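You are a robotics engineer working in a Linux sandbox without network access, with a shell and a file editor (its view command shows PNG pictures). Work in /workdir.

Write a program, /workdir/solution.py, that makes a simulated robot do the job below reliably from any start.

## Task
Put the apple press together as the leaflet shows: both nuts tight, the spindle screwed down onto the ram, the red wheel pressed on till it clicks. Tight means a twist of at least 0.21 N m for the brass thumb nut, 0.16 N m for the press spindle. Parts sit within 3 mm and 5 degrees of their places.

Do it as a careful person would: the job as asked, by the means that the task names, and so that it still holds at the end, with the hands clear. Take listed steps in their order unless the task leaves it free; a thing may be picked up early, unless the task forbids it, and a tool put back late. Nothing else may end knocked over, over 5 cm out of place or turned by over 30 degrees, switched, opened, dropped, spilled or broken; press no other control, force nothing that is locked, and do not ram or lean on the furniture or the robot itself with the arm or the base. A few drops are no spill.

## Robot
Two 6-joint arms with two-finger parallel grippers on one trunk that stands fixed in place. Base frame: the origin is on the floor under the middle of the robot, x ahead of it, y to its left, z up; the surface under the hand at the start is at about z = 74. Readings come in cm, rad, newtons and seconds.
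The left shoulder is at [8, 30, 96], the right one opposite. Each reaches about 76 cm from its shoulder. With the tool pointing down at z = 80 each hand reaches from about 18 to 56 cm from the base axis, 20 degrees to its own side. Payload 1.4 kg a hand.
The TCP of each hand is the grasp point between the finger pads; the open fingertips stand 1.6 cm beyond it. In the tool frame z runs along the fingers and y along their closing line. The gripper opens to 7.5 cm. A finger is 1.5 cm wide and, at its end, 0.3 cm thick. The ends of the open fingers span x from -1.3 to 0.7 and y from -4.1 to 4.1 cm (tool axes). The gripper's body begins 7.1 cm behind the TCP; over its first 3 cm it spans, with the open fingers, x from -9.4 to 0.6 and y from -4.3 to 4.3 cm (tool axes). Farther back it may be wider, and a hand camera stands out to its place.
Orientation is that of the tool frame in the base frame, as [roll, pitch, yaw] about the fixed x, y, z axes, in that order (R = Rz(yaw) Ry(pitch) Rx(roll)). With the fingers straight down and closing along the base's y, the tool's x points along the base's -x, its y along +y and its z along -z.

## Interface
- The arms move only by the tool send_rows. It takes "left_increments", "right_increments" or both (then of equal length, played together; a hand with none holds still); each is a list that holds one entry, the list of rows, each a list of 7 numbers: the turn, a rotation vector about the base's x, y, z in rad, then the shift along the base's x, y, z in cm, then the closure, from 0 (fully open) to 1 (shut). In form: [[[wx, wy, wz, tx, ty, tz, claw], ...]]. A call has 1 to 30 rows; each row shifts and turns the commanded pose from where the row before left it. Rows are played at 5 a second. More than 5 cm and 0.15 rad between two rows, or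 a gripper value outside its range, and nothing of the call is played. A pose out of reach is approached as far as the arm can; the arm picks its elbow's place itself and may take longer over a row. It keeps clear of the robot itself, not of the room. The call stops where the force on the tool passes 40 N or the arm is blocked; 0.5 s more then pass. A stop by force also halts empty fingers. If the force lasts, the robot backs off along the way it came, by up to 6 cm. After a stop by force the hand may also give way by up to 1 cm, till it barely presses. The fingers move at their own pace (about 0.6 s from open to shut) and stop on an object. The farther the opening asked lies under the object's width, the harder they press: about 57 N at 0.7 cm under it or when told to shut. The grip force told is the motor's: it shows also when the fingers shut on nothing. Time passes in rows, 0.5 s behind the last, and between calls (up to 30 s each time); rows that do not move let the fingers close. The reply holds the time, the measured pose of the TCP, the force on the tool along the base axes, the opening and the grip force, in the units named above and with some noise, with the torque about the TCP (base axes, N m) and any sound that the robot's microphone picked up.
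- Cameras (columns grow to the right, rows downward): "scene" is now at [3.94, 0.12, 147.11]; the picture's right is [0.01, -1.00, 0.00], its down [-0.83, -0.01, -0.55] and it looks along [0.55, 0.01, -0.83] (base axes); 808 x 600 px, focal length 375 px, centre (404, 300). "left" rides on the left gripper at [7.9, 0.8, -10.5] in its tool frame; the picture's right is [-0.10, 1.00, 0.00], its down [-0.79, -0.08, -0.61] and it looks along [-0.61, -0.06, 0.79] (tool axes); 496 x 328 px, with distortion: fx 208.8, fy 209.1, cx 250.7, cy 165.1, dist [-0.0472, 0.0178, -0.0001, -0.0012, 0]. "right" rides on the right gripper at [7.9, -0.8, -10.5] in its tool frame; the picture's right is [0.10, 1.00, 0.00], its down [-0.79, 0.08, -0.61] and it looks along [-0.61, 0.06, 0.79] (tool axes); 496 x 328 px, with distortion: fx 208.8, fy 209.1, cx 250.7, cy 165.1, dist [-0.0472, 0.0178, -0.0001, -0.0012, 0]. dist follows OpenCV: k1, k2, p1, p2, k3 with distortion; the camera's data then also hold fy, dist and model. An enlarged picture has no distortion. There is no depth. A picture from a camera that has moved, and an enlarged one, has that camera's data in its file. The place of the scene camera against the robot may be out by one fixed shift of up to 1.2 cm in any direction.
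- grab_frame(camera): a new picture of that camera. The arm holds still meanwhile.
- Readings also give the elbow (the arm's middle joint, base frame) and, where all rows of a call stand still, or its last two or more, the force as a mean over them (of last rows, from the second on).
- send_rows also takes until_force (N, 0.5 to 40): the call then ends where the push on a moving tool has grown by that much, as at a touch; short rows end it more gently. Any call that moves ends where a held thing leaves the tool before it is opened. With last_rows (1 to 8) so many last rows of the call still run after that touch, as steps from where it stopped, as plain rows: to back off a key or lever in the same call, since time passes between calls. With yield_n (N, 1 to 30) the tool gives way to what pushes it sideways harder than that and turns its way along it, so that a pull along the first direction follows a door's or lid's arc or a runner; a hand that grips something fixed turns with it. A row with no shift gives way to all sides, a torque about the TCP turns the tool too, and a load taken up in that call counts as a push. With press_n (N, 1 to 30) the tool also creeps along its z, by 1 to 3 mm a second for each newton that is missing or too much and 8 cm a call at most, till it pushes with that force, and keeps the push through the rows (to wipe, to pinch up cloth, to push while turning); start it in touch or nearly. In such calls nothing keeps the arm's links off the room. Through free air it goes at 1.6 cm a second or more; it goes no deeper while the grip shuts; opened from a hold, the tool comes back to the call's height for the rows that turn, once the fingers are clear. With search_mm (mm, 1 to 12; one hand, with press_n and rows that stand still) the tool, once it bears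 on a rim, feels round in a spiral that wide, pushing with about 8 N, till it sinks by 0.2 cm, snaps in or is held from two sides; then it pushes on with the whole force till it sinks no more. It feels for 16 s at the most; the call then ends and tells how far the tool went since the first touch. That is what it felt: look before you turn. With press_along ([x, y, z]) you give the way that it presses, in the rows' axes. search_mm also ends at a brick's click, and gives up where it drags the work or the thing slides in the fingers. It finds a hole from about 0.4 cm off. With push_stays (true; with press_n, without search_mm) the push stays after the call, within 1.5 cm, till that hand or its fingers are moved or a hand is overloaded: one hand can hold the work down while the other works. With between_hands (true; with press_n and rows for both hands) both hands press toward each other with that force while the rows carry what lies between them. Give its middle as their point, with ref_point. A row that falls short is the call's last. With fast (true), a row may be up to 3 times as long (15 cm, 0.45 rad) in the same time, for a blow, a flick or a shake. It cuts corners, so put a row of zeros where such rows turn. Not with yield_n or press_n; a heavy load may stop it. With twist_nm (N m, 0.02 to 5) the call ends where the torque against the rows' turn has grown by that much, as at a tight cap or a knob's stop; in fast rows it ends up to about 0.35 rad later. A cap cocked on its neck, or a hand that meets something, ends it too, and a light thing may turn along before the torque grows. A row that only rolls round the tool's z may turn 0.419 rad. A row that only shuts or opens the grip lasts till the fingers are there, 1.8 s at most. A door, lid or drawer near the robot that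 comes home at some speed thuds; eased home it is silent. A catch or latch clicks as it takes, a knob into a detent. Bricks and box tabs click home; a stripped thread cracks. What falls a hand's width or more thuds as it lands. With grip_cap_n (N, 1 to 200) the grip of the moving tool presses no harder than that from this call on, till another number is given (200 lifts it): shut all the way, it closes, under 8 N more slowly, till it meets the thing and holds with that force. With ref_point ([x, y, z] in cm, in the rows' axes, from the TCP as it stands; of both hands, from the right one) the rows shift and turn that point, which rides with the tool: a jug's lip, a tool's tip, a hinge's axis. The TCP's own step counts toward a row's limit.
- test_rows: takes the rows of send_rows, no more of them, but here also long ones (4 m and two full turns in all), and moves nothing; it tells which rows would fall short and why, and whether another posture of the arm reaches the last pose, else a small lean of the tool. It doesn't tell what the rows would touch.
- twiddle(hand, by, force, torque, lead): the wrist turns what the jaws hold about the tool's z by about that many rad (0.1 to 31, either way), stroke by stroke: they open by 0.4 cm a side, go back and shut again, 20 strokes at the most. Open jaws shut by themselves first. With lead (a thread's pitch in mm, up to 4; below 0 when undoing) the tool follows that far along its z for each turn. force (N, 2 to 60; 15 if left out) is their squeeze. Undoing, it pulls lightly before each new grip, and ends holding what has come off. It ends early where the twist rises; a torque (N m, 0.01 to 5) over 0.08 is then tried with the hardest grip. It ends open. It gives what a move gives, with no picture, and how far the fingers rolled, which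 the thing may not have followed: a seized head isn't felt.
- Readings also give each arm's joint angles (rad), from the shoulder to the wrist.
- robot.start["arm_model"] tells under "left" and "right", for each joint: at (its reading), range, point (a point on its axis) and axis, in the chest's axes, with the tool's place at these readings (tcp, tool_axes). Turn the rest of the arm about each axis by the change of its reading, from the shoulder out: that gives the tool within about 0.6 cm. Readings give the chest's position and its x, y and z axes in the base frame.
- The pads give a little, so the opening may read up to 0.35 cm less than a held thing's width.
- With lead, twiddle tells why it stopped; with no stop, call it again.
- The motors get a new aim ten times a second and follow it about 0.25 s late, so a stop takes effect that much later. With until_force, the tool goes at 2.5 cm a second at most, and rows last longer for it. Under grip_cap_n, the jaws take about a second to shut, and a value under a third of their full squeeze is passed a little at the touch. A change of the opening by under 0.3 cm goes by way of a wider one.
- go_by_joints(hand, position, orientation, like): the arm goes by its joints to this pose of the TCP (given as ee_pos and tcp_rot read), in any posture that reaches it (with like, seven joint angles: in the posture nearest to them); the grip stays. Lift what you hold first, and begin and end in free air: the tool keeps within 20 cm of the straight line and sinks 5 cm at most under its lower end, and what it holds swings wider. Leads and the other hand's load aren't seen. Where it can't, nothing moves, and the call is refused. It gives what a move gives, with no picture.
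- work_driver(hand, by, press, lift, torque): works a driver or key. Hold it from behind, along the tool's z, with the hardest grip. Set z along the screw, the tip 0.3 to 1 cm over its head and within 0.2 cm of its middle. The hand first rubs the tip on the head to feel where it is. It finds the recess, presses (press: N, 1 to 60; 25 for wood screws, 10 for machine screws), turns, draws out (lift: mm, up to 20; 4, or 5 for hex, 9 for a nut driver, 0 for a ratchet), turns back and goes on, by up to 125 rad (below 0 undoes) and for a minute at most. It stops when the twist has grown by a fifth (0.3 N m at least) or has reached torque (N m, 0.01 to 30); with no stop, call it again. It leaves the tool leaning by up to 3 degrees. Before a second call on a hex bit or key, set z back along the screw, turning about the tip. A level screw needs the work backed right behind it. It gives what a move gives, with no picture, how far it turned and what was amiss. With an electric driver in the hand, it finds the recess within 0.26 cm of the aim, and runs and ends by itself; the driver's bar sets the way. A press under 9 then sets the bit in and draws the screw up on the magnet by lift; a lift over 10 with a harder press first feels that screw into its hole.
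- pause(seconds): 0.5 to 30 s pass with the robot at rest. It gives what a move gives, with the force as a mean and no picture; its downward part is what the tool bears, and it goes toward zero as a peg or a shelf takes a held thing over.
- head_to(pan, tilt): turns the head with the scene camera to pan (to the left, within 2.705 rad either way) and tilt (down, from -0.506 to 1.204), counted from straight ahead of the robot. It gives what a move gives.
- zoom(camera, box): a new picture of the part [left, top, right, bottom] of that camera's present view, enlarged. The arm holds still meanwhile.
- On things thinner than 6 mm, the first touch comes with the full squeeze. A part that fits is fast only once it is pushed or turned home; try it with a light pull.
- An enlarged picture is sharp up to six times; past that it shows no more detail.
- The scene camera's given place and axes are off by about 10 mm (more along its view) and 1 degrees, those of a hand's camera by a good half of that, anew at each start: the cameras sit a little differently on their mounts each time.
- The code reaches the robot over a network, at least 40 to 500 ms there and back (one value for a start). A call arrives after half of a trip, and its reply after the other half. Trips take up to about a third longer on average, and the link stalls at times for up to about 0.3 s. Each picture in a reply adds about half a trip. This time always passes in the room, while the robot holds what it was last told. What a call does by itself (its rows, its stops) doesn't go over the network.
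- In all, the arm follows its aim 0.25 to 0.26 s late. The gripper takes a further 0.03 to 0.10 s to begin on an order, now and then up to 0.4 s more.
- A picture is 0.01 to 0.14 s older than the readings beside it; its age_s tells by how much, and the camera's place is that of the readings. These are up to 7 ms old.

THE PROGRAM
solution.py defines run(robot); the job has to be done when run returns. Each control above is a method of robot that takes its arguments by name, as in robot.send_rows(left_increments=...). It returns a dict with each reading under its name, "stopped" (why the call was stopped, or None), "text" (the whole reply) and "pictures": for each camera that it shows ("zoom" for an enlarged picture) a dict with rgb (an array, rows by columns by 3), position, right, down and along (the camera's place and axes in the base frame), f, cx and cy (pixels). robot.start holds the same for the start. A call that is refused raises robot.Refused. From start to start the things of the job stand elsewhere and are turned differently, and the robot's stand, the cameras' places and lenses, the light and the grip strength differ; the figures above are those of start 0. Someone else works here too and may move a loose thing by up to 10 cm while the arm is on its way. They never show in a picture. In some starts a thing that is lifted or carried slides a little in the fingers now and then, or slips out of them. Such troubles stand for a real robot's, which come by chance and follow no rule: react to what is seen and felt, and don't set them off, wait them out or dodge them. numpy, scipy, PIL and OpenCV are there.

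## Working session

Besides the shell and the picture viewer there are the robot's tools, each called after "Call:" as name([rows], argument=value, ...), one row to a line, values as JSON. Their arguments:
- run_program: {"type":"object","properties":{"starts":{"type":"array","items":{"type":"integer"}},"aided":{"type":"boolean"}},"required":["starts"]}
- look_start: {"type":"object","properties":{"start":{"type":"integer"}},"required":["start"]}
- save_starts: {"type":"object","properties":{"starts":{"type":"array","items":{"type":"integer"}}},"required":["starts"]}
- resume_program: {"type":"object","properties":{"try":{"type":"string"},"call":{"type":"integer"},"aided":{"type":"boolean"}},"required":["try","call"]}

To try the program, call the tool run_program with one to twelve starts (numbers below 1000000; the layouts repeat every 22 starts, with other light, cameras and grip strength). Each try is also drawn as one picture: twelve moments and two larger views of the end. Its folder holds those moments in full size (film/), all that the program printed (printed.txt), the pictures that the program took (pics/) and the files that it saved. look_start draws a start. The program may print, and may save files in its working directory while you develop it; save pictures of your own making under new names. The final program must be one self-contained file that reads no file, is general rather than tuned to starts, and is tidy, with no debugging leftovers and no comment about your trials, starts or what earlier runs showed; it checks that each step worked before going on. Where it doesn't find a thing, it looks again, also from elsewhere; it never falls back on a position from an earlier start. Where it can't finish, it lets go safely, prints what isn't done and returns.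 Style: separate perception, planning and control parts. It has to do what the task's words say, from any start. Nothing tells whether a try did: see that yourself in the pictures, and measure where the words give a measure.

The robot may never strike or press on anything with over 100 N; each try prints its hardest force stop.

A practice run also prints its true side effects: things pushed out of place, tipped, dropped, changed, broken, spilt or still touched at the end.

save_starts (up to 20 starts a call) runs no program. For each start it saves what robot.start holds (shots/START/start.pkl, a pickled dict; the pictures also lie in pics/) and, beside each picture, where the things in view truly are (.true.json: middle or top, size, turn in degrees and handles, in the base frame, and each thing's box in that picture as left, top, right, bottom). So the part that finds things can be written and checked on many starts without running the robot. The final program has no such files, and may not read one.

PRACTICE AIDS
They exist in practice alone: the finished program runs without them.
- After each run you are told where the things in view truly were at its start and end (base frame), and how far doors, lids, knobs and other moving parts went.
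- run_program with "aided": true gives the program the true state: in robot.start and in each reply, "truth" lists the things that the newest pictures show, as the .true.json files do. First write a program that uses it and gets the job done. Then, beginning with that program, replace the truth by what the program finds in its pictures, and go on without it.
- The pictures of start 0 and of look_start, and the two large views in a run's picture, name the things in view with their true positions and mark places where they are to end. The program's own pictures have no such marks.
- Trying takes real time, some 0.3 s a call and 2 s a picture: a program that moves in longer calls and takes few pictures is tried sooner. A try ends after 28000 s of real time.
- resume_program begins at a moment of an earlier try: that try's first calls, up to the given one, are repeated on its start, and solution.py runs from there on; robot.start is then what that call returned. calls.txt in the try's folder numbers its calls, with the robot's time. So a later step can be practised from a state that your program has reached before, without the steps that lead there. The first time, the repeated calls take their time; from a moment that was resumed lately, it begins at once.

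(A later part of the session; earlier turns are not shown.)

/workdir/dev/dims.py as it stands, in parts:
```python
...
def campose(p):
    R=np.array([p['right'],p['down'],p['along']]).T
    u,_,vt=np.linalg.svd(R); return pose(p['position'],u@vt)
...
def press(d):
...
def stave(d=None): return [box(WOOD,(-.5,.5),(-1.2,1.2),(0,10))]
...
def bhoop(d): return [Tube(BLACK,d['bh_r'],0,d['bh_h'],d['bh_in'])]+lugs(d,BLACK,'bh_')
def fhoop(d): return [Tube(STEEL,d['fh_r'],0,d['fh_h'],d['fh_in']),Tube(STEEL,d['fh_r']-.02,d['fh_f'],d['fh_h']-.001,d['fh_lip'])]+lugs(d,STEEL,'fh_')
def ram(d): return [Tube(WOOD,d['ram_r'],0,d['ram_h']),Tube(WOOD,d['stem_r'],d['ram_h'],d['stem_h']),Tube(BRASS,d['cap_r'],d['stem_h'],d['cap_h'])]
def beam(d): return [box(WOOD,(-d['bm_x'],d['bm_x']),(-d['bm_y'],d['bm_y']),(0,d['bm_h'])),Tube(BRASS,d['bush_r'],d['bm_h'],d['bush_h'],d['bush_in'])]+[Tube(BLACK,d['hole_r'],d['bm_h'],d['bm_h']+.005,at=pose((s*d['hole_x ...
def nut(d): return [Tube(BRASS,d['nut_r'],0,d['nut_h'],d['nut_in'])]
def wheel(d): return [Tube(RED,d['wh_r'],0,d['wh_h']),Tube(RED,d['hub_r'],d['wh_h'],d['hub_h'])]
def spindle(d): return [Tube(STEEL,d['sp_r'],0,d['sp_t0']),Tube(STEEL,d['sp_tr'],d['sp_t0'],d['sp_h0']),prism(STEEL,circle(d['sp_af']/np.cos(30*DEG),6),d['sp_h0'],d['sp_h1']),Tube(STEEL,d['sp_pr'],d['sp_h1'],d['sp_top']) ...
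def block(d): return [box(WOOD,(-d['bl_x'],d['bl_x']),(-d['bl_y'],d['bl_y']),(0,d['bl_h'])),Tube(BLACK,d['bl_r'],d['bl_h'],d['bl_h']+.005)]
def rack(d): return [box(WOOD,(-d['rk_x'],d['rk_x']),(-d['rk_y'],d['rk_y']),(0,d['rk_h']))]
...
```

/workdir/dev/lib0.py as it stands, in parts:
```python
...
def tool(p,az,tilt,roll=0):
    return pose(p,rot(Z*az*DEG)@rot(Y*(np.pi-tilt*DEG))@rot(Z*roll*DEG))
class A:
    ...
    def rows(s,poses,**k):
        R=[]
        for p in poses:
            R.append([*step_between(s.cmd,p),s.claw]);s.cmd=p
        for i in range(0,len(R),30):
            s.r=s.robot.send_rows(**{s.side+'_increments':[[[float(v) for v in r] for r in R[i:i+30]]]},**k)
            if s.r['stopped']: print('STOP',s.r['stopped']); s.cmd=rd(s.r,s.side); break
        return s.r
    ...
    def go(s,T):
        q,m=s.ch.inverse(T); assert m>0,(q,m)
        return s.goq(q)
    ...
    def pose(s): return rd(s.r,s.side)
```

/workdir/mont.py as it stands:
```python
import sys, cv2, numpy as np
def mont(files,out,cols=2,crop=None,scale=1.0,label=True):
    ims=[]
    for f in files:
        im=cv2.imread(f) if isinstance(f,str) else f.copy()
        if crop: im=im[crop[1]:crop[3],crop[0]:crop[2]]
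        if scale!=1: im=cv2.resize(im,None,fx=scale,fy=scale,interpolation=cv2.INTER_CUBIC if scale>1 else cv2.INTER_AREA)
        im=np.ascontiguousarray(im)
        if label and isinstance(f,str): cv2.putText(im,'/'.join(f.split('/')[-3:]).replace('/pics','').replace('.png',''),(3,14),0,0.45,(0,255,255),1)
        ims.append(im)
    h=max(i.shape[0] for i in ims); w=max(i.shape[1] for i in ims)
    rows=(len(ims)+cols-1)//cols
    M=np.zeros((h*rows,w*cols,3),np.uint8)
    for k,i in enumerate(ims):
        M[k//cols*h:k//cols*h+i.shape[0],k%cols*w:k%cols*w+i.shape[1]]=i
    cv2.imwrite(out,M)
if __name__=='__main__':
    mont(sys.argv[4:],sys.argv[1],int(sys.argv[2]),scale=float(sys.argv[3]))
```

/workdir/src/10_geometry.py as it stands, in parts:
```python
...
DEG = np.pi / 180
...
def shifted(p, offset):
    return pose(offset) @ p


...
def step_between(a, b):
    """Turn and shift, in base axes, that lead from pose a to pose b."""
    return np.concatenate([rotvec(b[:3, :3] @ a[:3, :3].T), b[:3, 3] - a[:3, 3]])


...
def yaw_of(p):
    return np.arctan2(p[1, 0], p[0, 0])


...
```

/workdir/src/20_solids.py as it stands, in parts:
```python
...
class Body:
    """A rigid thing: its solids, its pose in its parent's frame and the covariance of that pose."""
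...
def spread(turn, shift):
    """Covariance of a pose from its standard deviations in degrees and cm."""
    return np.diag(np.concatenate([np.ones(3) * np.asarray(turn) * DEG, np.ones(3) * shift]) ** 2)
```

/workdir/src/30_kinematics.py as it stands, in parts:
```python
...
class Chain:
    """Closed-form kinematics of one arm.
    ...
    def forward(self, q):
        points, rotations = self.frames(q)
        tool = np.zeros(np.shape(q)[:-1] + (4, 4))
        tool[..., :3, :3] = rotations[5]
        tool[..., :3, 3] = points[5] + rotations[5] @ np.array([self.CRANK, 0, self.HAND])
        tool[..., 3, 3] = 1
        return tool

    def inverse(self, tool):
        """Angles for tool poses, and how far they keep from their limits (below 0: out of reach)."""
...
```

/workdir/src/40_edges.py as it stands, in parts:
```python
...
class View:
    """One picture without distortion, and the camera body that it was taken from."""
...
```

View /workdir/v/a.png

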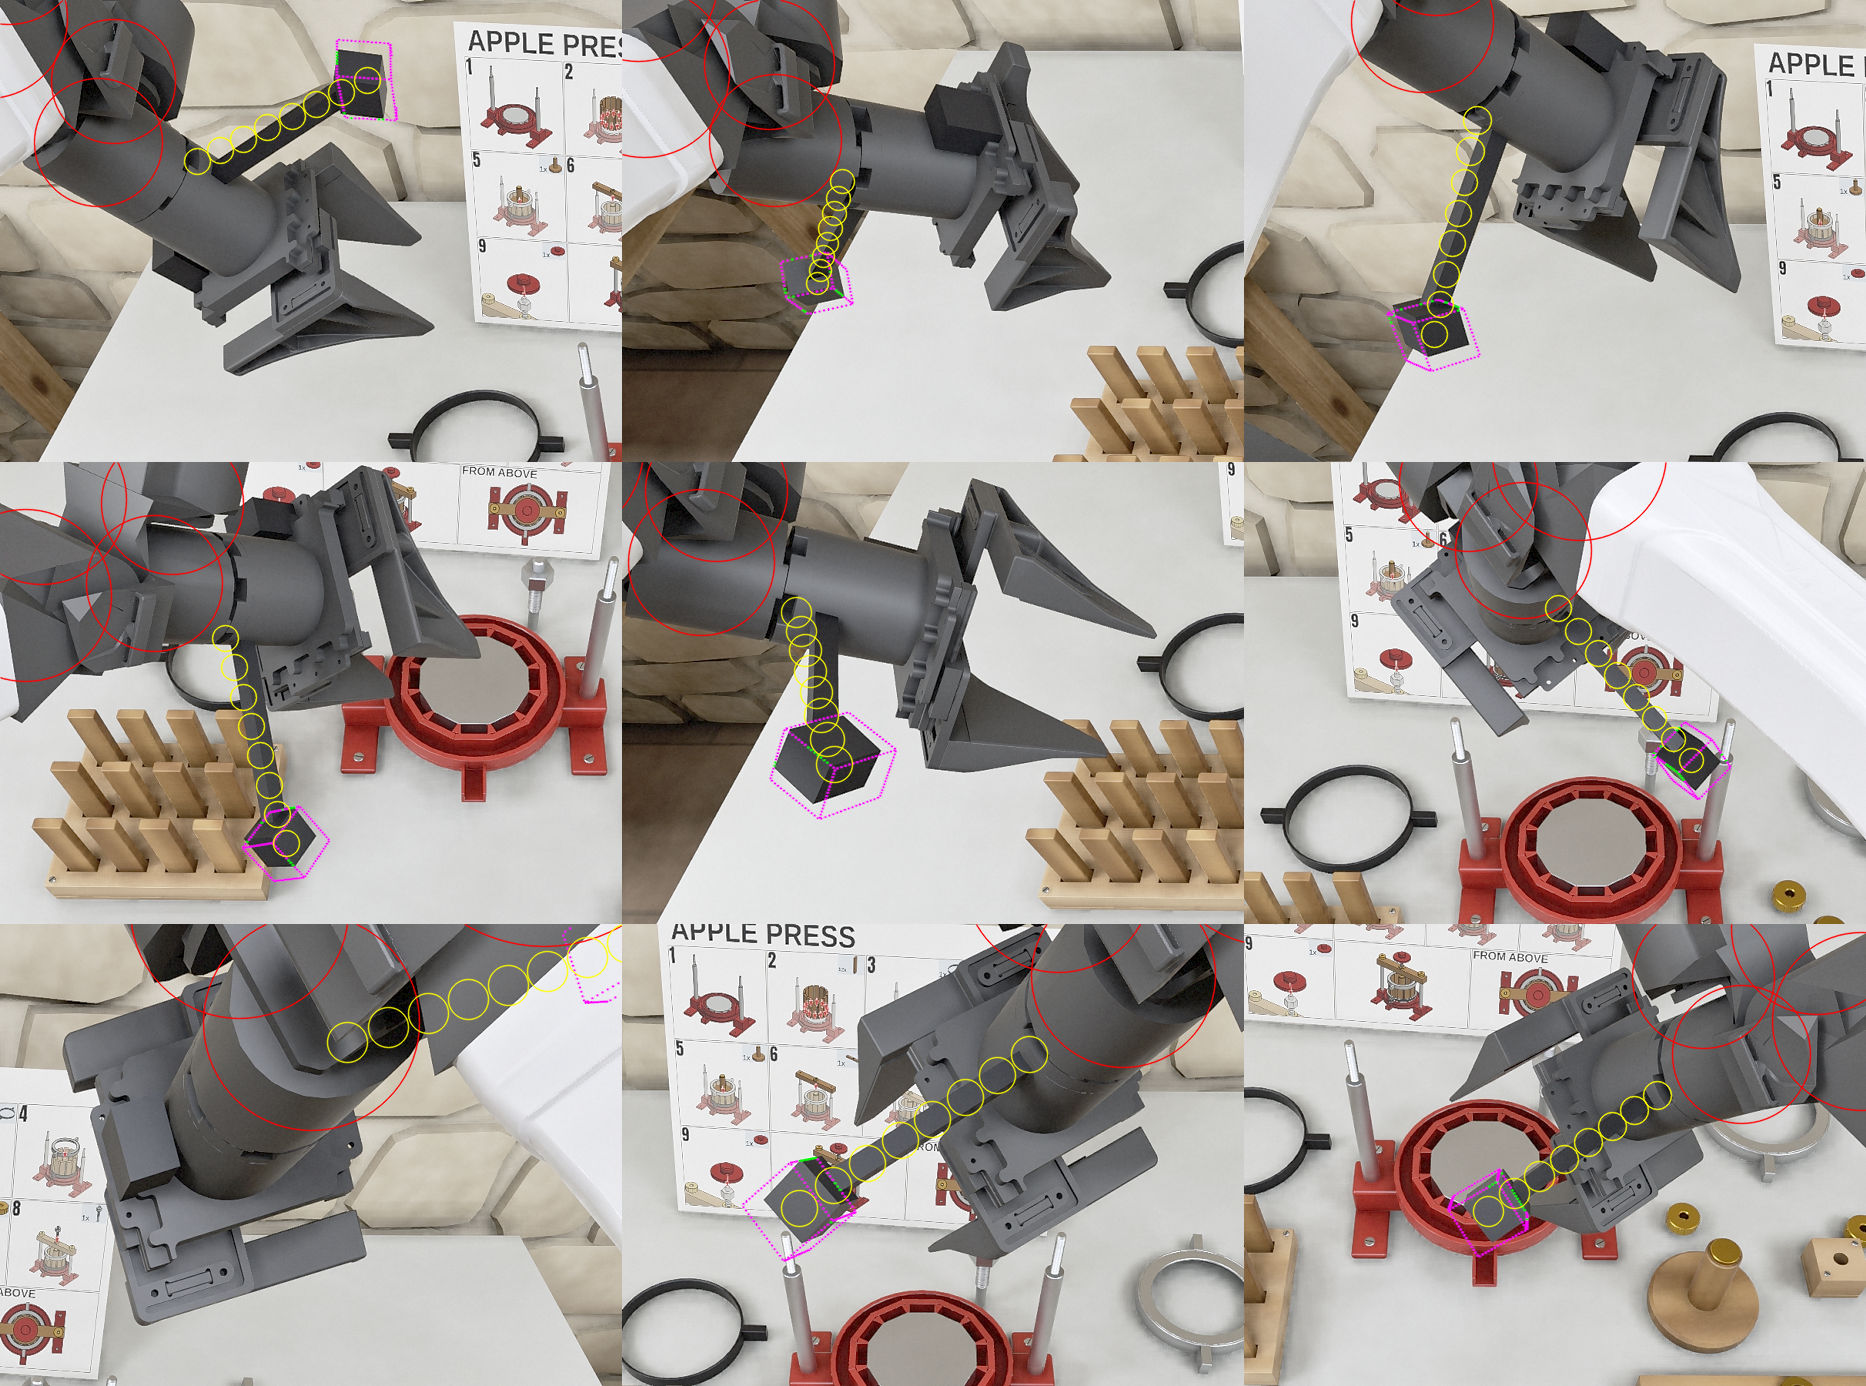

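```bash
cd /workdir && cat > solution.py <<'E'
exec(open('/workdir/dev/lib0.py').read())
def run(robot):
    st=robot.start
    L=A(robot,'left',st)
    out=[]
    def rec(tag,pic=False):
        d=dict(tag=tag,T=L.pose(),cmd=L.cmd,F=L.r['left_ft_force'],M=L.r['left_wrist_torque'],t=L.r['time_s'],w=L.r['left_width'],side='left')
        if pic: d.update(robot.zoom(camera='left',box=[100,0,400,200])['pictures']['zoom'])
        out.append(d)
    L.go(shifted(L.cmd,Z*8))
    T=tool((46,5,95),-35,35,0);L.go(shifted(T,Z*6));L.go(T);L.rows([L.cmd]*2);rec('0',True)
    q0=L.ch.inverse(T)[0]
    seq=np.r_[np.arange(0,1.5,.15),np.arange(1.5,-1.5,-.15),np.arange(-1.5,.01,.15)]
    sg=np.array([1,1,-1,1,1,1])
    for i,a in enumerate(seq):
        L.rows([L.ch.forward(q0+sg*a*DEG)]);rec('ramp',i%2==0)
    for i in range(4): L.rows([L.cmd]*3);rec('hold')
    rng=np.random.default_rng(0)
    for i in range(30):
        q=L.ch.inverse(L.pose())[0];d=rng.choice([-1,1],6)*rng.uniform(.2,1.2,6)*DEG*(.6,1,1,1,1,1)
        L.rows([L.ch.forward(q+d)]);rec('jump')
    for n in (6,10,16):
      for i in range(4):
        qt=q0+rng.normal(size=6)*.7*DEG
        L.rows([L.ch.forward(qt+(-1)**k*(1-k/n)*DEG*np.array([.6,1.2,1.2,1.2,1.2,1.2])) for k in range(n+1)]);rec('dither%d'%n,n==10)
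    pickle.dump(out,open('rec.pkl','wb'))
E
```

```text
(no output)
```

Call:
run_program(starts=[0])

```text
start 0: the program ran to its end; ended at 130 s after 117 calls; force stops 0; side effects: none; picture: runs/007_start0/film.png
truly, at the start (base frame, cm): oak stave middle [34.3, 33.3, 79.6], turned -90.0 degrees; oak stave middle [34.3, 29.1, 79.6], turned -90.0 degrees; oak stave middle [34.3, 24.9, 79.6], turned -90.0 degrees; oak stave middle [34.3, 20.7, 79.6], turned -90.0 degrees; oak stave middle [39.5, 33.3, 79.6], turned -90.0 degrees; oak stave middle [39.5, 29.1, 79.6], turned -90.0 degrees; oak stave middle [39.5, 24.9, 79.6], turned -90.0 degrees; oak stave middle [39.5, 20.7, 79.6], turned -90.0 degrees; oak stave middle [44.7, 33.3, 79.6], turned -90.0 degrees; oak stave middle [44.7, 29.1, 79.6], turned -90.0 degrees; oak stave middle [44.7, 24.9, 79.6], turned -90.0 degrees; oak stave middle [44.7, 20.7, 79.6], turned -90.0 degrees; black hoop middle [58.7, 24.9, 74.8], turned 89.0 degrees; flanged hoop middle [63.2, -29.2, 74.8], turned 173.0 degrees; pressing ram middle [40.4, -19.7, 78.9], turned 99.0 degrees; cross beam middle [30.8, -25.8, 75.6], turned -90.0 degrees
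truly, at the end (base frame, cm): oak stave middle [34.3, 33.3, 79.6], turned -90.0 degrees; oak stave middle [34.3, 29.1, 79.6], turned -90.0 degrees; oak stave middle [34.3, 24.9, 79.6], turned -90.0 degrees; oak stave middle [34.3, 20.7, 79.6], turned -90.0 degrees; oak stave middle [39.5, 33.3, 79.6], turned -90.0 degrees; oak stave middle [39.5, 29.1, 79.6], turned -90.0 degrees; oak stave middle [39.5, 24.9, 79.6], turned -90.0 degrees; oak stave middle [39.5, 20.7, 79.6], turned -90.0 degrees; oak stave middle [44.7, 33.3, 79.6], turned -90.0 degrees; oak stave middle [44.7, 29.1, 79.6], turned -90.0 degrees; oak stave middle [44.7, 24.9, 79.6], turned -90.0 degrees; oak stave middle [44.7, 20.7, 79.6], turned -90.0 degrees; black hoop middle [58.7, 24.9, 74.8], turned 89.0 degrees; flanged hoop middle [63.2, -29.2, 74.8], turned 173.0 degrees; pressing ram middle [40.4, -19.7, 78.9], turned 99.0 degrees; cross beam middle [30.8, -25.8, 75.6], turned -90.0 degrees
```

```bash
cd /workdir && python3 -c "import matplotlib; print(matplotlib.__version__)"; cat > dev/t12.py <<'E'
exec(open('/workdir/dev/dims.py').read())
cl,D,_,locs=pickle.load(open('/workdir/dev/cam1.pkl','rb'))
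s0=pickle.load(open('/workdir/shots/0/start.pkl','rb'));ch=Chain(s0['arm_model']['left'],np.array([0,0,96.]))
S=[stave()]*12+[bhoop(D),fhoop(D),ram(D),beam(D),rack(D),press(D),nut(D),nut(D),wheel(D),block(D),spindle(D)]
T=[Body('b',s,l) for s,l in zip(S,locs)];B=T+[table]
R=pickle.load(open('/workdir/runs/007_start0/rec.pkl','rb'))
q0=ch.inverse(R[0]['cmd'])[0];print(q0)
last=None;E=None
for p in R:
    q=ch.inverse(p['T'])[0];c=ch.inverse(p['cmd'])[0];s=''
    if 'rgb' in p:
        cam=Body('c',[],campose(p),cov=spread(3.5,1.3))
        if E is not None: cam.local=campose(p)@E;cam.cov=spread(.5,.3)
        f=Fit([View(p,cam)],[T[17]],B,[cam])
        if E is None: E=inv(campose(p))@cam.local
        tt=cam.local@inv(E)@inv(campose(p))@p['T']
        s=' true-read '+str(((ch.inverse(tt)[0]-q)/DEG).round(2))+str((tt[:3,3]-p['T'][:3,3]).round(2))
    if p['tag']=='jump': print('jump want',((c-last)/DEG).round(2),'moved',((q-last)/DEG).round(2),'left',((c-q)/DEG).round(2))
    elif 'rgb' in p or p['tag']!='ramp': print(p['tag'],'%.2f'%((c-q0)[0]/DEG),((c-q)/DEG).round(2),s,p['F'] if p['tag']!='ramp' else '')
    last=q
E
python3 dev/t12.py
```

```text
[-0.551  0.388  1.551  0.592 -0.034  0.049]
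0 0.00 [ 0.02 -0.79  0.65 -0.41 -0.4   0.48]  true-read [ 0.  0. -0.  0. -0. -0.][0. 0. 0.] [4.9, -3.7, 1.5]
ramp 0.00 [ 0.03 -0.78  0.61 -0.38 -0.4   0.49]  true-read [-0.01  0.02 -0.02  0.   -0.    0.  ][ 0.   -0.01 -0.  ] 
ramp 0.30 [ 0.03 -0.43  0.17 -0.05 -0.02  0.4 ]  true-read [-0.21 -0.02  0.03  0.   -0.07  0.  ][-0.11 -0.15  0.  ] 
ramp 0.60 [ 0.31 -0.17 -0.08  0.19  0.02  0.5 ]  true-read [-0.3   0.02 -0.11  0.07 -0.14 -0.03][-0.13 -0.26  0.04] 
ramp 0.90 [ 0.27  0.2  -0.47  0.12  0.15  0.41]  true-read [-0.26  0.   -0.18  0.13 -0.21 -0.01][-0.12 -0.25  0.08] 
ramp 1.20 [ 0.24  0.47 -0.81  0.52  0.33  0.29]  true-read [-0.28 -0.06 -0.09  0.09 -0.22 -0.01][-0.15 -0.26  0.09] 
ramp 1.50 [ 0.29  0.71 -0.51  0.2   0.08  0.37]  true-read [-0.31 -0.07 -0.09  0.06 -0.22 -0.02][-0.15 -0.28  0.1 ] 
ramp 1.20 [ 0.04  0.29 -0.03 -0.16 -0.08  0.02]  true-read [-0.2  -0.04 -0.04  0.03 -0.2   0.04][-0.11 -0.2   0.05] 
ramp 0.90 [-0.03 -0.    0.33 -0.36 -0.37 -0.18]  true-read [-0.03 -0.06  0.05 -0.05 -0.16  0.1 ][-0.04 -0.05  0.02] 
ramp 0.60 [-0.21 -0.22  0.6  -0.62 -0.42 -0.33]  true-read [ 0.04  0.02 -0.03  0.01 -0.1   0.05][0.02 0.   0.01] 
ramp 0.30 [-0.23 -0.55  0.66 -0.56 -0.26 -0.44]  true-read [ 0.06 -0.03 -0.01  0.02 -0.1   0.07][0.01 0.02 0.03] 
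ramp 0.00 [-0.3  -0.8   0.85 -0.82 -0.34 -0.31]  true-read [ 0.07  0.03  0.   -0.02 -0.09  0.09][ 0.02  0.03 -0.02] 
ramp -0.30 [-0.24 -1.    0.54 -0.52 -0.45 -0.45]  true-read [ 0.09 -0.01  0.05 -0.02 -0.09  0.08][ 0.01  0.05 -0.02] 
ramp -0.60 [-0.27 -1.25  0.82 -0.81 -0.44 -0.43]  true-read [ 0.1  -0.04  0.03  0.06 -0.05  0.05][0.01 0.07 0.  ] 
ramp -0.90 [-0.19 -1.28  0.93 -0.79 -0.25 -0.4 ]  true-read [ 0.12 -0.02  0.07 -0.01 -0.07  0.12][ 0.03  0.09 -0.02] 
ramp -1.20 [-0.14 -1.03  0.38 -0.39 -0.52 -0.32]  true-read [ 0.12 -0.05  0.12 -0.04 -0.03  0.1 ][ 0.02  0.1  -0.03] 
ramp -1.50 [-0.09 -1.32  0.71 -0.73 -0.59 -0.38]  true-read [ 0.13 -0.03  0.09  0.01  0.01  0.1 ][ 0.03  0.12 -0.03] 
ramp -1.20 [-0.02 -0.9   0.31 -0.33 -0.28 -0.07]  true-read [-0.11  0.03 -0.03  0.06  0.05  0.06][-0.05 -0.05 -0.02] 
ramp -0.90 [ 0.19 -0.67 -0.03 -0.1  -0.05  0.14]  true-read [-0.22 -0.04  0.03  0.02 -0.02 -0.01][-0.12 -0.14  0.01] 
ramp -0.60 [ 0.1  -0.4  -0.2   0.09  0.3   0.22]  true-read [-0.21 -0.01 -0.    0.02 -0.08 -0.04][-0.11 -0.16  0.01] 
ramp -0.30 [ 0.22 -0.08 -0.31  0.07  0.37  0.19]  true-read [-0.22 -0.04 -0.02  0.03 -0.12  0.02][-0.12 -0.18  0.04] 
ramp 0.00 [ 0.37  0.22 -0.47  0.25  0.29  0.46]  true-read [-0.28 -0.06  0.03 -0.03 -0.08 -0.02][-0.14 -0.22  0.04] 
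hold 0.00 [ 0.35  0.21 -0.48  0.27  0.3   0.44]  [-1.6, 0.2, -0.2]
hold 0.00 [ 0.34  0.28 -0.61  0.43  0.31  0.44]  [-0.7, 0.4, -1.3]
hold 0.00 [ 0.34  0.28 -0.6   0.44  0.24  0.53]  [-2.0, 0.2, -0.8]
hold 0.00 [ 0.33  0.29 -0.6   0.42  0.25  0.52]  [-2.5, 0.3, -0.1]
jump want [ 0.13  1.01  1.11 -0.81 -0.93 -0.74] moved [-0.12  0.24  0.4  -0.41 -0.36 -0.61] left [ 0.25  0.77  0.72 -0.4  -0.57 -0.13]
jump want [ 0.63  0.23 -0.93  0.38  1.06 -0.74] moved [ 0.26 -0.06 -0.15  0.35  0.94 -0.35] left [ 0.38  0.29 -0.78  0.03  0.13 -0.39]
jump want [-0.19 -0.87 -0.85 -0.82 -0.58 -1.2 ] moved [-0.33 -0.02 -0.36 -0.49 -0.17 -0.84] left [ 0.13 -0.85 -0.48 -0.33 -0.41 -0.36]
jump want [ 0.53  0.59 -0.34  0.92  0.73  0.51] moved [0.32 0.01 0.27 0.3  0.38 0.45] left [ 0.21  0.58 -0.61  0.62  0.35  0.06]
jump want [-0.33 -0.77  0.52  0.79 -0.54  0.59] moved [-0.36 -0.   -0.2   0.55 -0.03  0.13] left [ 0.02 -0.77  0.73  0.24 -0.51  0.46]
jump want [-0.17  1.03 -0.99 -0.44  1.08  0.26] moved [ 0.02  0.15 -0.11 -0.39  0.63  0.06] left [-0.19  0.89 -0.88 -0.05  0.44  0.2 ]
jump want [ 0.6  -0.43  0.25 -0.6   0.4  -0.29] moved [ 0.21 -0.1  -0.02  0.05  0.35 -0.15] left [ 0.38 -0.33  0.27 -0.66  0.05 -0.14]
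jump want [ 0.24  1.14  0.57 -0.31  0.83  1.13] moved [-0.15  0.3   0.27 -0.37  0.72  0.54] left [0.39 0.84 0.29 0.06 0.11 0.59]
jump want [-0.38 -0.82 -1.2   1.15 -0.66 -0.96] moved [-0.18 -0.01 -0.82  1.19 -0.33 -0.66] left [-0.19 -0.81 -0.38 -0.04 -0.33 -0.29]
jump want [-0.37 -0.93 -0.91  1.13 -0.31  0.93] moved [-0.11 -0.12 -0.72  1.13 -0.34  0.67] left [-0.26 -0.81 -0.19  0.    0.02  0.26]
jump want [ 0.64  1.18  1.16  0.35  1.17 -1.09] moved [ 0.24  0.16  0.71  0.15  1.01 -0.69] left [ 0.4   1.02  0.45  0.2   0.16 -0.4 ]
jump want [-0.6   1.12 -0.47 -0.74 -0.64 -1.13] moved [-0.37  0.74 -0.27 -0.18 -0.38 -0.64] left [-0.23  0.38 -0.2  -0.56 -0.26 -0.49]
jump want [ 0.14 -0.92  0.22  0.96 -0.71  1.13] moved [ 0.04 -0.13 -0.11  0.41 -0.28  0.71] left [ 0.1  -0.79  0.32  0.55 -0.43  0.42]
jump want [-0.33 -0.63 -1.17  0.76  0.46 -0.44] moved [-0.01 -0.   -0.52  0.63  0.12 -0.01] left [-0.31 -0.63 -0.65  0.13  0.34 -0.43]
jump want [-0.29  0.79 -0.75 -1.01 -0.76 -0.49] moved [-0.14  0.03  0.12 -0.83 -0.39 -0.22] left [-0.16  0.76 -0.87 -0.18 -0.37 -0.27]
jump want [-0.7  -0.57 -0.75  0.79  1.05  0.35] moved [-0.32 -0.05 -0.19  0.41  0.65  0.07] left [-0.37 -0.52 -0.56  0.39  0.4   0.28]
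jump want [ 0.61 -0.62 -1.03  0.21  0.57 -0.28] moved [ 0.38 -0.08 -0.27  0.18  0.29  0.08] left [ 0.23 -0.53 -0.76  0.03  0.28 -0.36]
jump want [-0.69  0.33  1.06 -0.26  0.58  0.63] moved [-0.39  0.09  0.39 -0.1   0.18  0.45] left [-0.3   0.23  0.67 -0.16  0.4   0.18]
jump want [-0.31 -0.47 -1.06  1.08  0.71  0.54] moved [-0.02 -0.   -0.38  0.77  0.41  0.18] left [-0.28 -0.47 -0.68  0.31  0.3   0.36]
jump want [ 0.65  1.01  0.87 -1.16 -1.13 -0.95] moved [ 0.37  0.1   0.38 -1.07 -0.68 -0.66] left [ 0.28  0.92  0.49 -0.09 -0.45 -0.29]
jump want [ 0.52  0.91  0.37 -0.6   1.11 -0.76] moved [ 0.28  0.31 -0.06 -0.13  0.56 -0.24] left [ 0.24  0.61  0.43 -0.46  0.55 -0.52]
jump want [ 0.43  0.29  1.18 -0.77  0.21  0.97] moved [ 0.09  0.04  0.63 -0.47  0.18  0.8 ] left [ 0.35  0.25  0.55 -0.3   0.03  0.18]
jump want [ 0.23  0.87  0.4   0.78  0.8  -1.16] moved [-0.01  0.08  0.18  0.22  0.33 -0.68] left [ 0.25  0.8   0.22  0.55  0.47 -0.48]
jump want [-0.23 -0.59  0.26 -0.93  0.29  0.6 ] moved [-0.26  0.02 -0.33  0.12  0.14  0.31] left [ 0.03 -0.61  0.59 -1.05  0.14  0.28]
jump want [ 0.58  1.12 -0.33 -0.27  0.27  1.07] moved [ 0.29  0.3   0.13 -0.28 -0.06  0.73] left [ 0.29  0.82 -0.45  0.01  0.33  0.34]
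jump want [ 0.52  0.52  0.91 -0.66 -0.71 -0.99] moved [ 0.11  0.13  0.51 -0.6  -0.28 -0.73] left [ 0.42  0.39  0.4  -0.06 -0.43 -0.26]
jump want [-0.6  -0.69 -1.19  0.38 -1.16 -1.  ] moved [-0.32 -0.05 -0.49  0.28 -0.76 -0.71] left [-0.28 -0.64 -0.7   0.11 -0.41 -0.29]
jump want [ 0.51 -1.11  0.27  1.03 -0.58  0.53] moved [ 0.35 -0.04 -0.03  0.75 -0.24  0.4 ] left [ 0.16 -1.07  0.29  0.28 -0.34  0.13]
jump want [ 0.37  1.08 -0.29  0.91 -0.99 -1.  ] moved [ 0.11  0.13  0.31  0.37 -0.65 -0.34] left [ 0.27  0.95 -0.6   0.54 -0.34 -0.66]
jump want [ 0.34 -0.62  0.74  0.31  0.61 -0.2 ] moved [-0.04 -0.01  0.51  0.12  0.44 -0.04] left [ 0.38 -0.61  0.23  0.19  0.17 -0.17]
dither6 0.54 [-0.1  -0.42 -0.13 -0.1   0.13 -0.03]  [-2.0, 0.1, -1.2]
dither6 0.73 [ 0.14 -0.41 -0.16  0.19 -0.03 -0.05]  [-4.0, 3.3, -1.6]
dither6 -0.52 [-0.13 -0.4   0.02 -0.25  0.08 -0.04]  [1.5, -0.5, 0.8]
dither6 -0.37 [-0.12 -0.47 -0.05 -0.27  0.01 -0.17]  [-5.6, 3.5, -4.1]
dither10 0.51 [ 0.03 -0.05 -0.09  0.06  0.02 -0.13]  true-read [-0.12  0.02  0.01 -0.05 -0.09  0.11][-0.05 -0.11 -0.01] [-0.8, -0.2, -0.2]
dither10 0.39 [-0.06  0.1  -0.17  0.05  0.06 -0.14]  true-read [-0.15 -0.11  0.1  -0.02 -0.15  0.07][-0.11 -0.12  0.03] [-0.8, 0.0, 0.4]
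dither10 0.45 [-0.06  0.13 -0.23 -0.06  0.03 -0.1 ]  true-read [-0.17  0.09 -0.14  0.12 -0.12  0.07][-0.08 -0.15 -0.01] [0.2, 0.0, 0.2]
dither10 -0.44 [ 0.01 -0.23 -0.13 -0.19  0.01 -0.01]  true-read [ 0.02 -0.04 -0.03  0.08 -0.18  0.08][-0.03 -0.02  0.03] [-0.3, 1.0, -1.3]
dither16 -0.77 [-0.07 -0.1  -0.01 -0.01  0.09 -0.06]  [-0.8, 0.8, -0.4]
dither16 0.47 [ 0.11 -0.32 -0.31  0.25 -0.09 -0.11]  [1.7, -0.2, 0.0]
dither16 -0.08 [-0.06 -0.24  0.05  0.04  0.02 -0.01]  [-4.3, 3.5, -1.7]
dither16 -1.06 [-0.02 -0.17  0.04  0.02  0.08 -0.01]  [-0.4, 0.1, -0.8]Traceback (most recent call last):
  File "<string>", line 1, in <module>
    import matplotlib; print(matplotlib.__version__)
    ^^^^^^^^^^^^^^^^^
ModuleNotFoundError: No module named 'matplotlib'
```

```bash
cd /workdir && cat > dev/t13.py <<'E'
exec(open('/workdir/dev/dims.py').read())
s0=pickle.load(open('/workdir/shots/0/start.pkl','rb'));ch=Chain(s0['arm_model']['left'],np.array([0,0,96.]))
R=pickle.load(open('/workdir/runs/007_start0/rec.pkl','rb'))
q0=ch.inverse(R[0]['cmd'])[0];print(q0)
sg=np.array([1,1,-1,1,1,1])
for p in R[:46]:
    q=ch.inverse(p['T'])[0];c=ch.inverse(p['cmd'])[0]
    s=step_between(R[0]['cmd'],p['T']);s2=step_between(p['T'],p['cmd'])
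    print('%5.2f'%((c-q0)[0]/DEG),((q-q0)/DEG*sg).round(2),'   lag',(s2[:3]/DEG).round(2),s2[3:].round(2),p['F'],p['M'],p['t'])
E
python3 dev/t13.py; sed -n 10,14p runs/007_start0/calls.txt | cut -c1-600
```

```text
[-0.551  0.388  1.551  0.592 -0.034  0.049]
 0.00 [-0.02  0.79  0.65  0.41  0.4  -0.48]    lag [-0.34 -0.45 -0.6 ] [-0.13  0.01  0.3 ] [4.9, -3.7, 1.5] [0.05, 0.06, 0.06] 5.6
 0.00 [-0.03  0.78  0.61  0.38  0.4  -0.49]    lag [-0.34 -0.45 -0.6 ] [-0.12  0.01  0.31] [4.2, -2.7, 1.2] [0.03, 0.06, 0.07] 7.0
 0.15 [ 0.08  0.78  0.62  0.5   0.4  -0.3 ]    lag [-0.23 -0.47 -0.45] [-0.04  0.05  0.28] [2.4, -1.3, 0.6] [-0.01, 0.0, 0.04] 8.4
 0.30 [ 0.27  0.73  0.47  0.35  0.32 -0.1 ]    lag [ 0.01 -0.38 -0.31] [-0.01  0.07  0.24] [3.3, -2.4, 1.4] [-0.01, 0.01, 0.07] 9.4
 0.45 [ 0.26  0.76  0.49  0.39  0.44 -0.1 ]    lag [ 0.16 -0.36 -0.26] [0.08 0.19 0.21] [3.2, -1.9, 0.3] [0.0, 0.02, -0.01] 10.8
 0.60 [0.29 0.77 0.52 0.41 0.58 0.1 ]    lag [ 0.22 -0.21 -0.09] [0.13 0.28 0.15] [1.1, -1.9, 0.6] [-0.06, 0.02, 0.03] 11.8
 0.75 [0.5  0.75 0.47 0.38 0.52 0.28]    lag [ 0.43 -0.16 -0.01] [0.14 0.28 0.1 ] [1.5, -2.5, 0.8] [-0.06, 0.09, 0.04] 13.2
 0.90 [0.63 0.7  0.43 0.78 0.75 0.49]    lag [ 0.23 -0.31  0.02] [0.29 0.18 0.1 ] [0.8, -1.4, -0.7] [-0.06, 0.02, 0.04] 14.2
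 1.05 [0.85 0.8  0.55 0.85 0.65 0.73]    lag [ 0.41 -0.3   0.15] [0.28 0.19 0.07] [-0.5, -1.1, -0.9] [-0.03, 0.03, 0.05] 15.6
 1.20 [0.96 0.73 0.39 0.68 0.87 0.91]    lag [ 0.46 -0.07  0.19] [0.29 0.2  0.04] [-2.3, 0.6, -0.5] [-0.06, 0.09, 0.03] 16.5
 1.35 [1.1  0.78 0.83 1.19 0.91 1.03]    lag [ 0.57 -0.09  0.23] [ 0.31  0.23 -0.17] [-5.4, 2.4, -1.8] [-0.08, 0.02, 0.03] 17.9
 1.50 [1.21 0.79 0.99 1.3  1.42 1.13]    lag [0.44 0.21 0.02] [ 0.26  0.18 -0.29] [-0.3, -0.6, 0.3] [0.02, 0.04, 0.06] 18.9
 1.35 [1.24 0.83 1.12 1.4  1.29 1.15]    lag [ 0.26  0.13 -0.02] [ 0.15  0.05 -0.27] [1.1, -1.5, 1.1] [0.06, 0.07, 0.05] 20.4
 1.20 [1.16 0.91 1.17 1.36 1.28 1.18]    lag [ 0.01  0.11 -0.02] [ 0.07 -0.02 -0.18] [-1.1, 0.7, -0.1] [0.0, 0.01, 0.02] 21.4
 1.05 [0.95 0.93 1.19 1.36 1.47 1.05]    lag [-0.33  0.14 -0.13] [ 0.03 -0.06 -0.13] [-2.1, 0.8, 0.1] [-0.02, 0.01, 0.01] 22.8
 0.90 [0.93 0.9  1.23 1.26 1.27 1.08]    lag [-0.36  0.18 -0.09] [-0.08 -0.12 -0.14] [2.8, -0.8, 2.1] [0.06, 0.08, -0.02] 23.8
 0.75 [0.92 0.81 1.11 1.07 1.18 1.01]    lag [-0.44  0.24 -0.2 ] [-0.18 -0.22 -0.12] [4.3, -2.6, 2.6] [0.06, 0.04, -0.02] 25.2
 0.60 [0.81 0.82 1.2  1.22 1.02 0.93]    lag [-0.57  0.07 -0.18] [-0.18 -0.26 -0.08] [2.7, -2.3, 0.8] [0.07, 0.06, 0.05] 26.1
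 0.45 [0.6  0.9  1.13 1.18 1.12 0.71]    lag [-0.85 -0.07 -0.31] [-0.18 -0.28  0.07] [1.9, -0.3, 1.1] [0.06, 0.02, -0.04] 27.6
 0.30 [0.53 0.85 0.96 0.86 0.56 0.74]    lag [-0.63 -0.14 -0.02] [-0.21 -0.22  0.13] [2.9, -0.8, 1.5] [0.08, 0.03, -0.01] 28.5
 0.15 [0.37 0.81 0.87 0.83 0.51 0.65]    lag [-0.8  -0.21 -0.01] [-0.21 -0.25  0.2 ] [-0.1, 1.6, 0.1] [-0.02, -0.02, -0.07] 29.9
 0.00 [0.3  0.8  0.85 0.82 0.34 0.31]    lag [-0.79 -0.42 -0.24] [-0.23 -0.29  0.26] [4.8, -1.9, 2.6] [0.11, 0.06, -0.05] 30.9
-0.15 [0.18 0.68 0.2  0.19 0.08 0.25]    lag [-0.78 -0.47 -0.13] [-0.2  -0.31  0.5 ] [5.7, -3.2, 0.5] [0.08, 0.02, -0.01] 32.3
-0.30 [-0.06  0.7   0.24  0.22  0.15  0.15]    lag [-1.04 -0.48 -0.13] [-0.21 -0.29  0.55] [5.1, -2.7, 1.2] [0.04, 0.0, -0.05] 33.3
-0.45 [-0.32  0.66  0.29  0.24  0.19 -0.16]    lag [-1.14 -0.53 -0.26] [-0.2  -0.24  0.55] [5.5, -1.6, -0.1] [0.08, 0.03, -0.02] 34.7
-0.60 [-0.33  0.65  0.22  0.21 -0.16 -0.17]    lag [-1.16 -0.71 -0.17] [-0.24 -0.31  0.63] [3.9, -1.6, 0.4] [0.03, 0.01, 0.0] 35.7
-0.75 [-0.57  0.46  0.04 -0.11 -0.5  -0.38]    lag [-0.91 -0.65 -0.02] [-0.21 -0.16  0.58] [6.0, -2.1, 2.4] [0.08, 0.05, -0.1] 37.1
-0.90 [-0.71  0.38  0.03 -0.11 -0.65 -0.5 ]    lag [-0.98 -0.72 -0.  ] [-0.21 -0.17  0.58] [5.6, -1.5, 0.9] [0.07, -0.01, -0.04] 38.0
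-1.05 [-0.93 -0.08 -0.62 -0.7  -0.6  -0.68]    lag [-0.96 -0.42 -0.09] [-0.18 -0.19  0.57] [7.9, -4.9, 2.6] [0.07, 0.06, -0.02] 39.5
-1.20 [-1.06 -0.17 -0.82 -0.81 -0.68 -0.88]    lag [-1.06 -0.53 -0.18] [-0.16 -0.24  0.65] [4.3, -3.1, -0.9] [0.06, 0.01, -0.04] 40.5
-1.35 [-1.15 -0.16 -0.72 -0.72 -0.89 -1.  ]    lag [-1.12 -0.67 -0.19] [-0.2  -0.26  0.67] [7.5, -2.6, 0.8] [0.1, 0.02, -0.07] 41.9
-1.50 [-1.41 -0.18 -0.79 -0.77 -0.91 -1.12]    lag [-1.3  -0.73 -0.13] [-0.17 -0.21  0.74] [3.9, -1.5, 0.3] [0.04, -0.03, -0.03] 42.9
-1.35 [-1.18 -0.2  -0.79 -0.76 -0.92 -1.12]    lag [-1.05 -0.73 -0.24] [-0.16 -0.23  0.68] [4.3, -2.1, -0.2] [0.05, -0.01, 0.06] 44.3
-1.20 [-1.18 -0.3  -0.89 -0.87 -0.92 -1.13]    lag [-0.73 -0.63 -0.12] [-0.05 -0.09  0.58] [4.3, -3.2, 0.5] [0.06, 0.02, 0.05] 45.3
-1.05 [-1.1  -0.19 -0.83 -0.8  -0.9  -1.15]    lag [-0.54 -0.72 -0.12] [ 0.01 -0.    0.59] [-0.4, -0.6, -0.9] [0.04, -0.03, 0.03] 46.7
-0.90 [-1.09 -0.23 -0.93 -0.8  -0.85 -1.04]    lag [-0.39 -0.7   0.04] [0.14 0.09 0.56] [-1.6, 0.4, -2.6] [-0.06, -0.01, 0.05] 47.7
-0.75 [-1.01 -0.24 -0.82 -0.69 -0.83 -1.08]    lag [-0.14 -0.7   0.04] [0.2  0.19 0.46] [-1.0, 0.5, -2.2] [-0.03, -0.02, 0.0] 49.1
-0.60 [-0.7  -0.2  -0.8  -0.69 -0.9  -0.82]    lag [ 0.04 -0.63  0.09] [0.15 0.12 0.42] [-5.6, 3.0, -3.1] [-0.06, -0.05, 0.01] 50.0
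-0.45 [-0.68 -0.38 -0.81 -0.53 -0.72 -0.67]    lag [ 0.1  -0.49  0.21] [0.27 0.17 0.26] [0.4, -2.1, 0.1] [-0.02, 0.06, 0.06] 51.4
-0.30 [-0.52 -0.22 -0.61 -0.37 -0.67 -0.49]    lag [ 0.17 -0.49  0.28] [0.26 0.2  0.24] [-1.6, 0.6, -2.0] [-0.06, 0.0, 0.04] 52.4
-0.15 [-0.46 -0.22 -0.57 -0.34 -0.24 -0.53]    lag [ 0.16 -0.29  0.05] [0.26 0.2  0.16] [-2.9, 1.1, -0.5] [0.02, 0.06, 0.01] 53.8
 0.00 [-0.37 -0.22 -0.47 -0.25 -0.29 -0.46]    lag [ 0.41 -0.28  0.16] [0.32 0.3  0.07] [-3.3, 0.1, -0.8] [-0.07, -0.01, 0.03] 54.8
 0.00 [-0.35 -0.21 -0.48 -0.27 -0.3  -0.44]    lag [ 0.41 -0.28  0.16] [0.31 0.29 0.08] [-1.6, 0.2, -0.2] [-0.02, 0.02, 0.04] 56.6
 0.00 [-0.34 -0.28 -0.61 -0.43 -0.31 -0.44]    lag [ 0.48 -0.18  0.16] [0.3  0.29 0.07] [-0.7, 0.4, -1.3] [-0.04, 0.02, 0.04] 58.0
 0.00 [-0.34 -0.28 -0.6  -0.44 -0.24 -0.53]    lag [ 0.48 -0.18  0.05] [0.29 0.28 0.07] [-2.0, 0.2, -0.8] [-0.04, 0.01, 0.01] 59.4
 0.00 [-0.33 -0.29 -0.6  -0.42 -0.25 -0.52]    lag [ 0.48 -0.18  0.05] [0.29 0.27 0.06] [-2.5, 0.3, -0.1] [-0.02, -0.03, 0.03] 60.8
10 9.7 s zoom
11 10.8 s send_rows
12 11.8 s send_rows
13 12.1 s zoom
14 13.2 s send_rows
```

```bash
cd /workdir && cat > dev/t14.py <<'E'
exec(open('/workdir/dev/dims.py').read())
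cl,D,_,locs=pickle.load(open('/workdir/dev/cam1.pkl','rb'))
print({k:round(float(v),2) for k,v in D.items()})
for l in locs: print(l[:3,3].round(2),round(yaw_of(l)/DEG,1),end=';')
Q=pickle.load(open('/workdir/dev/photos1.pkl','rb'))
print()
for i in (0,1,2,12): print({k:v for k,v in Q[i].items() if k in('position','right','down','along','f','cx','cy','age_s')}, inv(Q[i]['T'])@campose(Q[i]))
s=pickle.load(open('/workdir/shots/0/start.pkl','rb'));print(s.keys());print(s['arm_model']['left']['range']);print({k:v for k,v in s['pictures']['scene'].items() if k!='rgb'})
E
python3 dev/t14.py
python3 -c "
from mont import mont
mont(['shots/%d/pics/000_scene.png'%i for i in range(1,13)],'v/a.png',3,crop=(80,40,728,440),scale=.95)" || ls shots/1 shots/1/pics
```

```text
{'core': 5.08, 'top': 5.94, 'wall_in': 6.14, 'wall_out': 6.76, 'wedge_r': 6.16, 'slot': 1.23, 'tray': 8.58, 'tray_in': 8.1, 'tray_top': 5.19, 'floor': 3.6, 'post_y': 10.81, 'post_r': 0.79, 'post_top': 17.45, 'stud_r': 0.36, 'stud_top': 21.65, 'blk_x': 1.85, 'blk_y': 12.54, 'blk_top': 3.73, 'foot_x': 6.89, 'foot_y0': 9.29, 'foot_top': 0.63, 'spout': 11.59, 'spout_y': 1.08, 'spout_top': 4.68, 'bh_r': 6.61, 'bh_in': 6.35, 'bh_h': 1.45, 'bh_lug': 9.0, 'bh_w': 0.47, 'bh_l0': 0.0, 'bh_l1': 1.5, 'fh_r': 6.61, 'fh_in': 6.35, 'fh_h': 1.49, 'fh_f': 1.48, 'fh_lip': 5.19, 'fh_lug': 8.96, 'fh_w': 0.49, 'fh_l0': 0.0, 'fh_l1': 1.51, 'ram_r': 4.89, 'ram_h': 1.4, 'stem_r': 1.48, 'stem_h': 9.2, 'cap_r': 1.16, 'cap_h': 9.7, 'bm_x': 12.8, 'bm_y': 1.8, 'bm_h': 2.53, 'bush_r': 1.48, 'bush_h': 3.07, 'bush_in': 0.78, 'hole_r': 0.47, 'hole_x': 10.8, 'nut_r': 1.55, 'nut_h': 1.54, 'nut_in': 0.42, 'wh_r': 3.98, 'wh_h': 0.79, 'hub_r': 1.59, 'hub_h': 2.35, 'sp_r': 0.54, 'sp_t0': 3.38, 'sp_tr': 0.68, 'sp_h0': 7.3, 'sp_af': 1.38, 'sp_h1': 8.91,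 'sp_pr': 0.45, 'sp_top': 10.23, 'bl_x': 2.2, 'bl_y': 2.19, 'bl_h': 3.3, 'bl_r': 0.65, 'rk_x': 7.17, 'rk_y': 9.24, 'rk_h': 2.79}
[34.3 20.7 74.6] 0.0;[34.3 24.9 74.6] 0.0;[34.3 29.1 74.6] 0.0;[34.3 33.3 74.6] 0.0;[39.5 20.7 74.6] 0.0;[39.5 24.9 74.6] 0.0;[39.5 29.1 74.6] 0.0;[39.5 33.3 74.6] 0.0;[44.7 20.7 74.6] 0.0;[44.7 24.9 74.6] 0.0;[44.7 29.1 74.6] 0.0;[44.7 33.3 74.6] 0.0;[58.75 24.79 74.  ] 88.7;[ 63.18 -29.3   74.  ] 173.1;[ 40.49 -19.81  74.  ] -0.0;[ 30.79 -25.9   74.  ] 90.3;[39.5 27.  74. ] 0.0;[52.05 -0.08 74.  ] -0.0;[ 49.21 -19.07  74.  ] -0.0;[ 47.92 -35.89  74.  ] 0.0;[ 55.51 -47.42  74.  ] 0.0;[ 43.52 -32.1   74.  ] -0.1;[63.18 -6.26 74.  ] 25.0;
{'position': array([24.36, 53.02, 96.33]), 'right': array([ 0.099,  0.995, -0.015]), 'down': array([ 0.89 , -0.082,  0.449]), 'along': array([ 0.446, -0.058, -0.893]), 'f': 241.4, 'cx': 250.2, 'cy': 126.9, 'age_s': 0.035} [[ -0.099  -0.787  -0.61    7.957]
 [  0.995  -0.077  -0.062   0.799]
 [  0.001  -0.613   0.79  -10.458]
 [  0.      0.      0.      1.   ]]
{'position': array([24.36, 53.02, 96.33]), 'right': array([ 0.099,  0.995, -0.015]), 'down': array([ 0.89 , -0.082,  0.449]), 'along': array([ 0.446, -0.058, -0.893]), 'f': 598.8, 'cx': 249.5, 'cy': 144.8, 'age_s': 0.02} [[ -0.099  -0.787  -0.609   7.957]
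 [  0.995  -0.077  -0.062   0.799]
 [  0.001  -0.613   0.79  -10.458]
 [  0.      0.      0.      1.   ]]
{'position': array([24.37, 53.  , 96.32]), 'right': array([ 0.1  ,  0.995, -0.015]), 'down': array([ 0.89 , -0.083,  0.447]), 'along': array([ 0.444, -0.058, -0.894]), 'f': 241.4, 'cx': 250.2, 'cy': 126.9, 'age_s': 0.027} [[ -0.097  -0.787  -0.61    7.966]
 [  0.995  -0.077  -0.06    0.777]
 [  0.001  -0.613   0.79  -10.476]
 [  0.      0.      0.      1.   ]]
{'position': array([ 45.25,  18.31, 119.23]), 'right': array([-0.951, -0.169, -0.257]), 'down': array([-0.215,  0.963,  0.163]), 'along': array([ 0.22 ,  0.21 , -0.953]), 'f': 201.9, 'cx': 249.4, 'cy': 163.0, 'age_s': 0.032} [[ -0.098  -0.787  -0.609   7.899]
 [  0.995  -0.078  -0.059   0.763]
 [ -0.001  -0.612   0.791 -10.502]
 [  0.      0.      0.      1.   ]]
dict_keys(['stopped', 'text', 'time_s', 'left_ee_pos', 'left_tcp_rot', 'left_ft_force', 'left_wrist_torque', 'left_width', 'left_gripper_force', 'left_joint angles', 'left_elbow', 'right_ee_pos', 'right_tcp_rot', 'right_ft_force', 'right_wrist_torque', 'right_width', 'right_gripper_force', 'right_joint angles', 'right_elbow', 'chest position', 'chest axes', 'head pan, tilt', 'pictures', 'arm_model'])
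[[-2.58309, 3.01942], [-1.53589, 2.05949], [0.0, 0.0], [0.03491, 3.05433], [-1.53589, 1.53589], [0.03491, 3.10669], [-2.05949, 2.05949]]
{'position': array([  3.94,   0.12, 147.11]), 'right': array([ 0.014, -1.   ,  0.   ]), 'down': array([-0.834, -0.012, -0.551]), 'along': array([ 0.551,  0.008, -0.834]), 'f': 374.8, 'cx': 404.0, 'cy': 300.0, 'age_s': 0.043}
```

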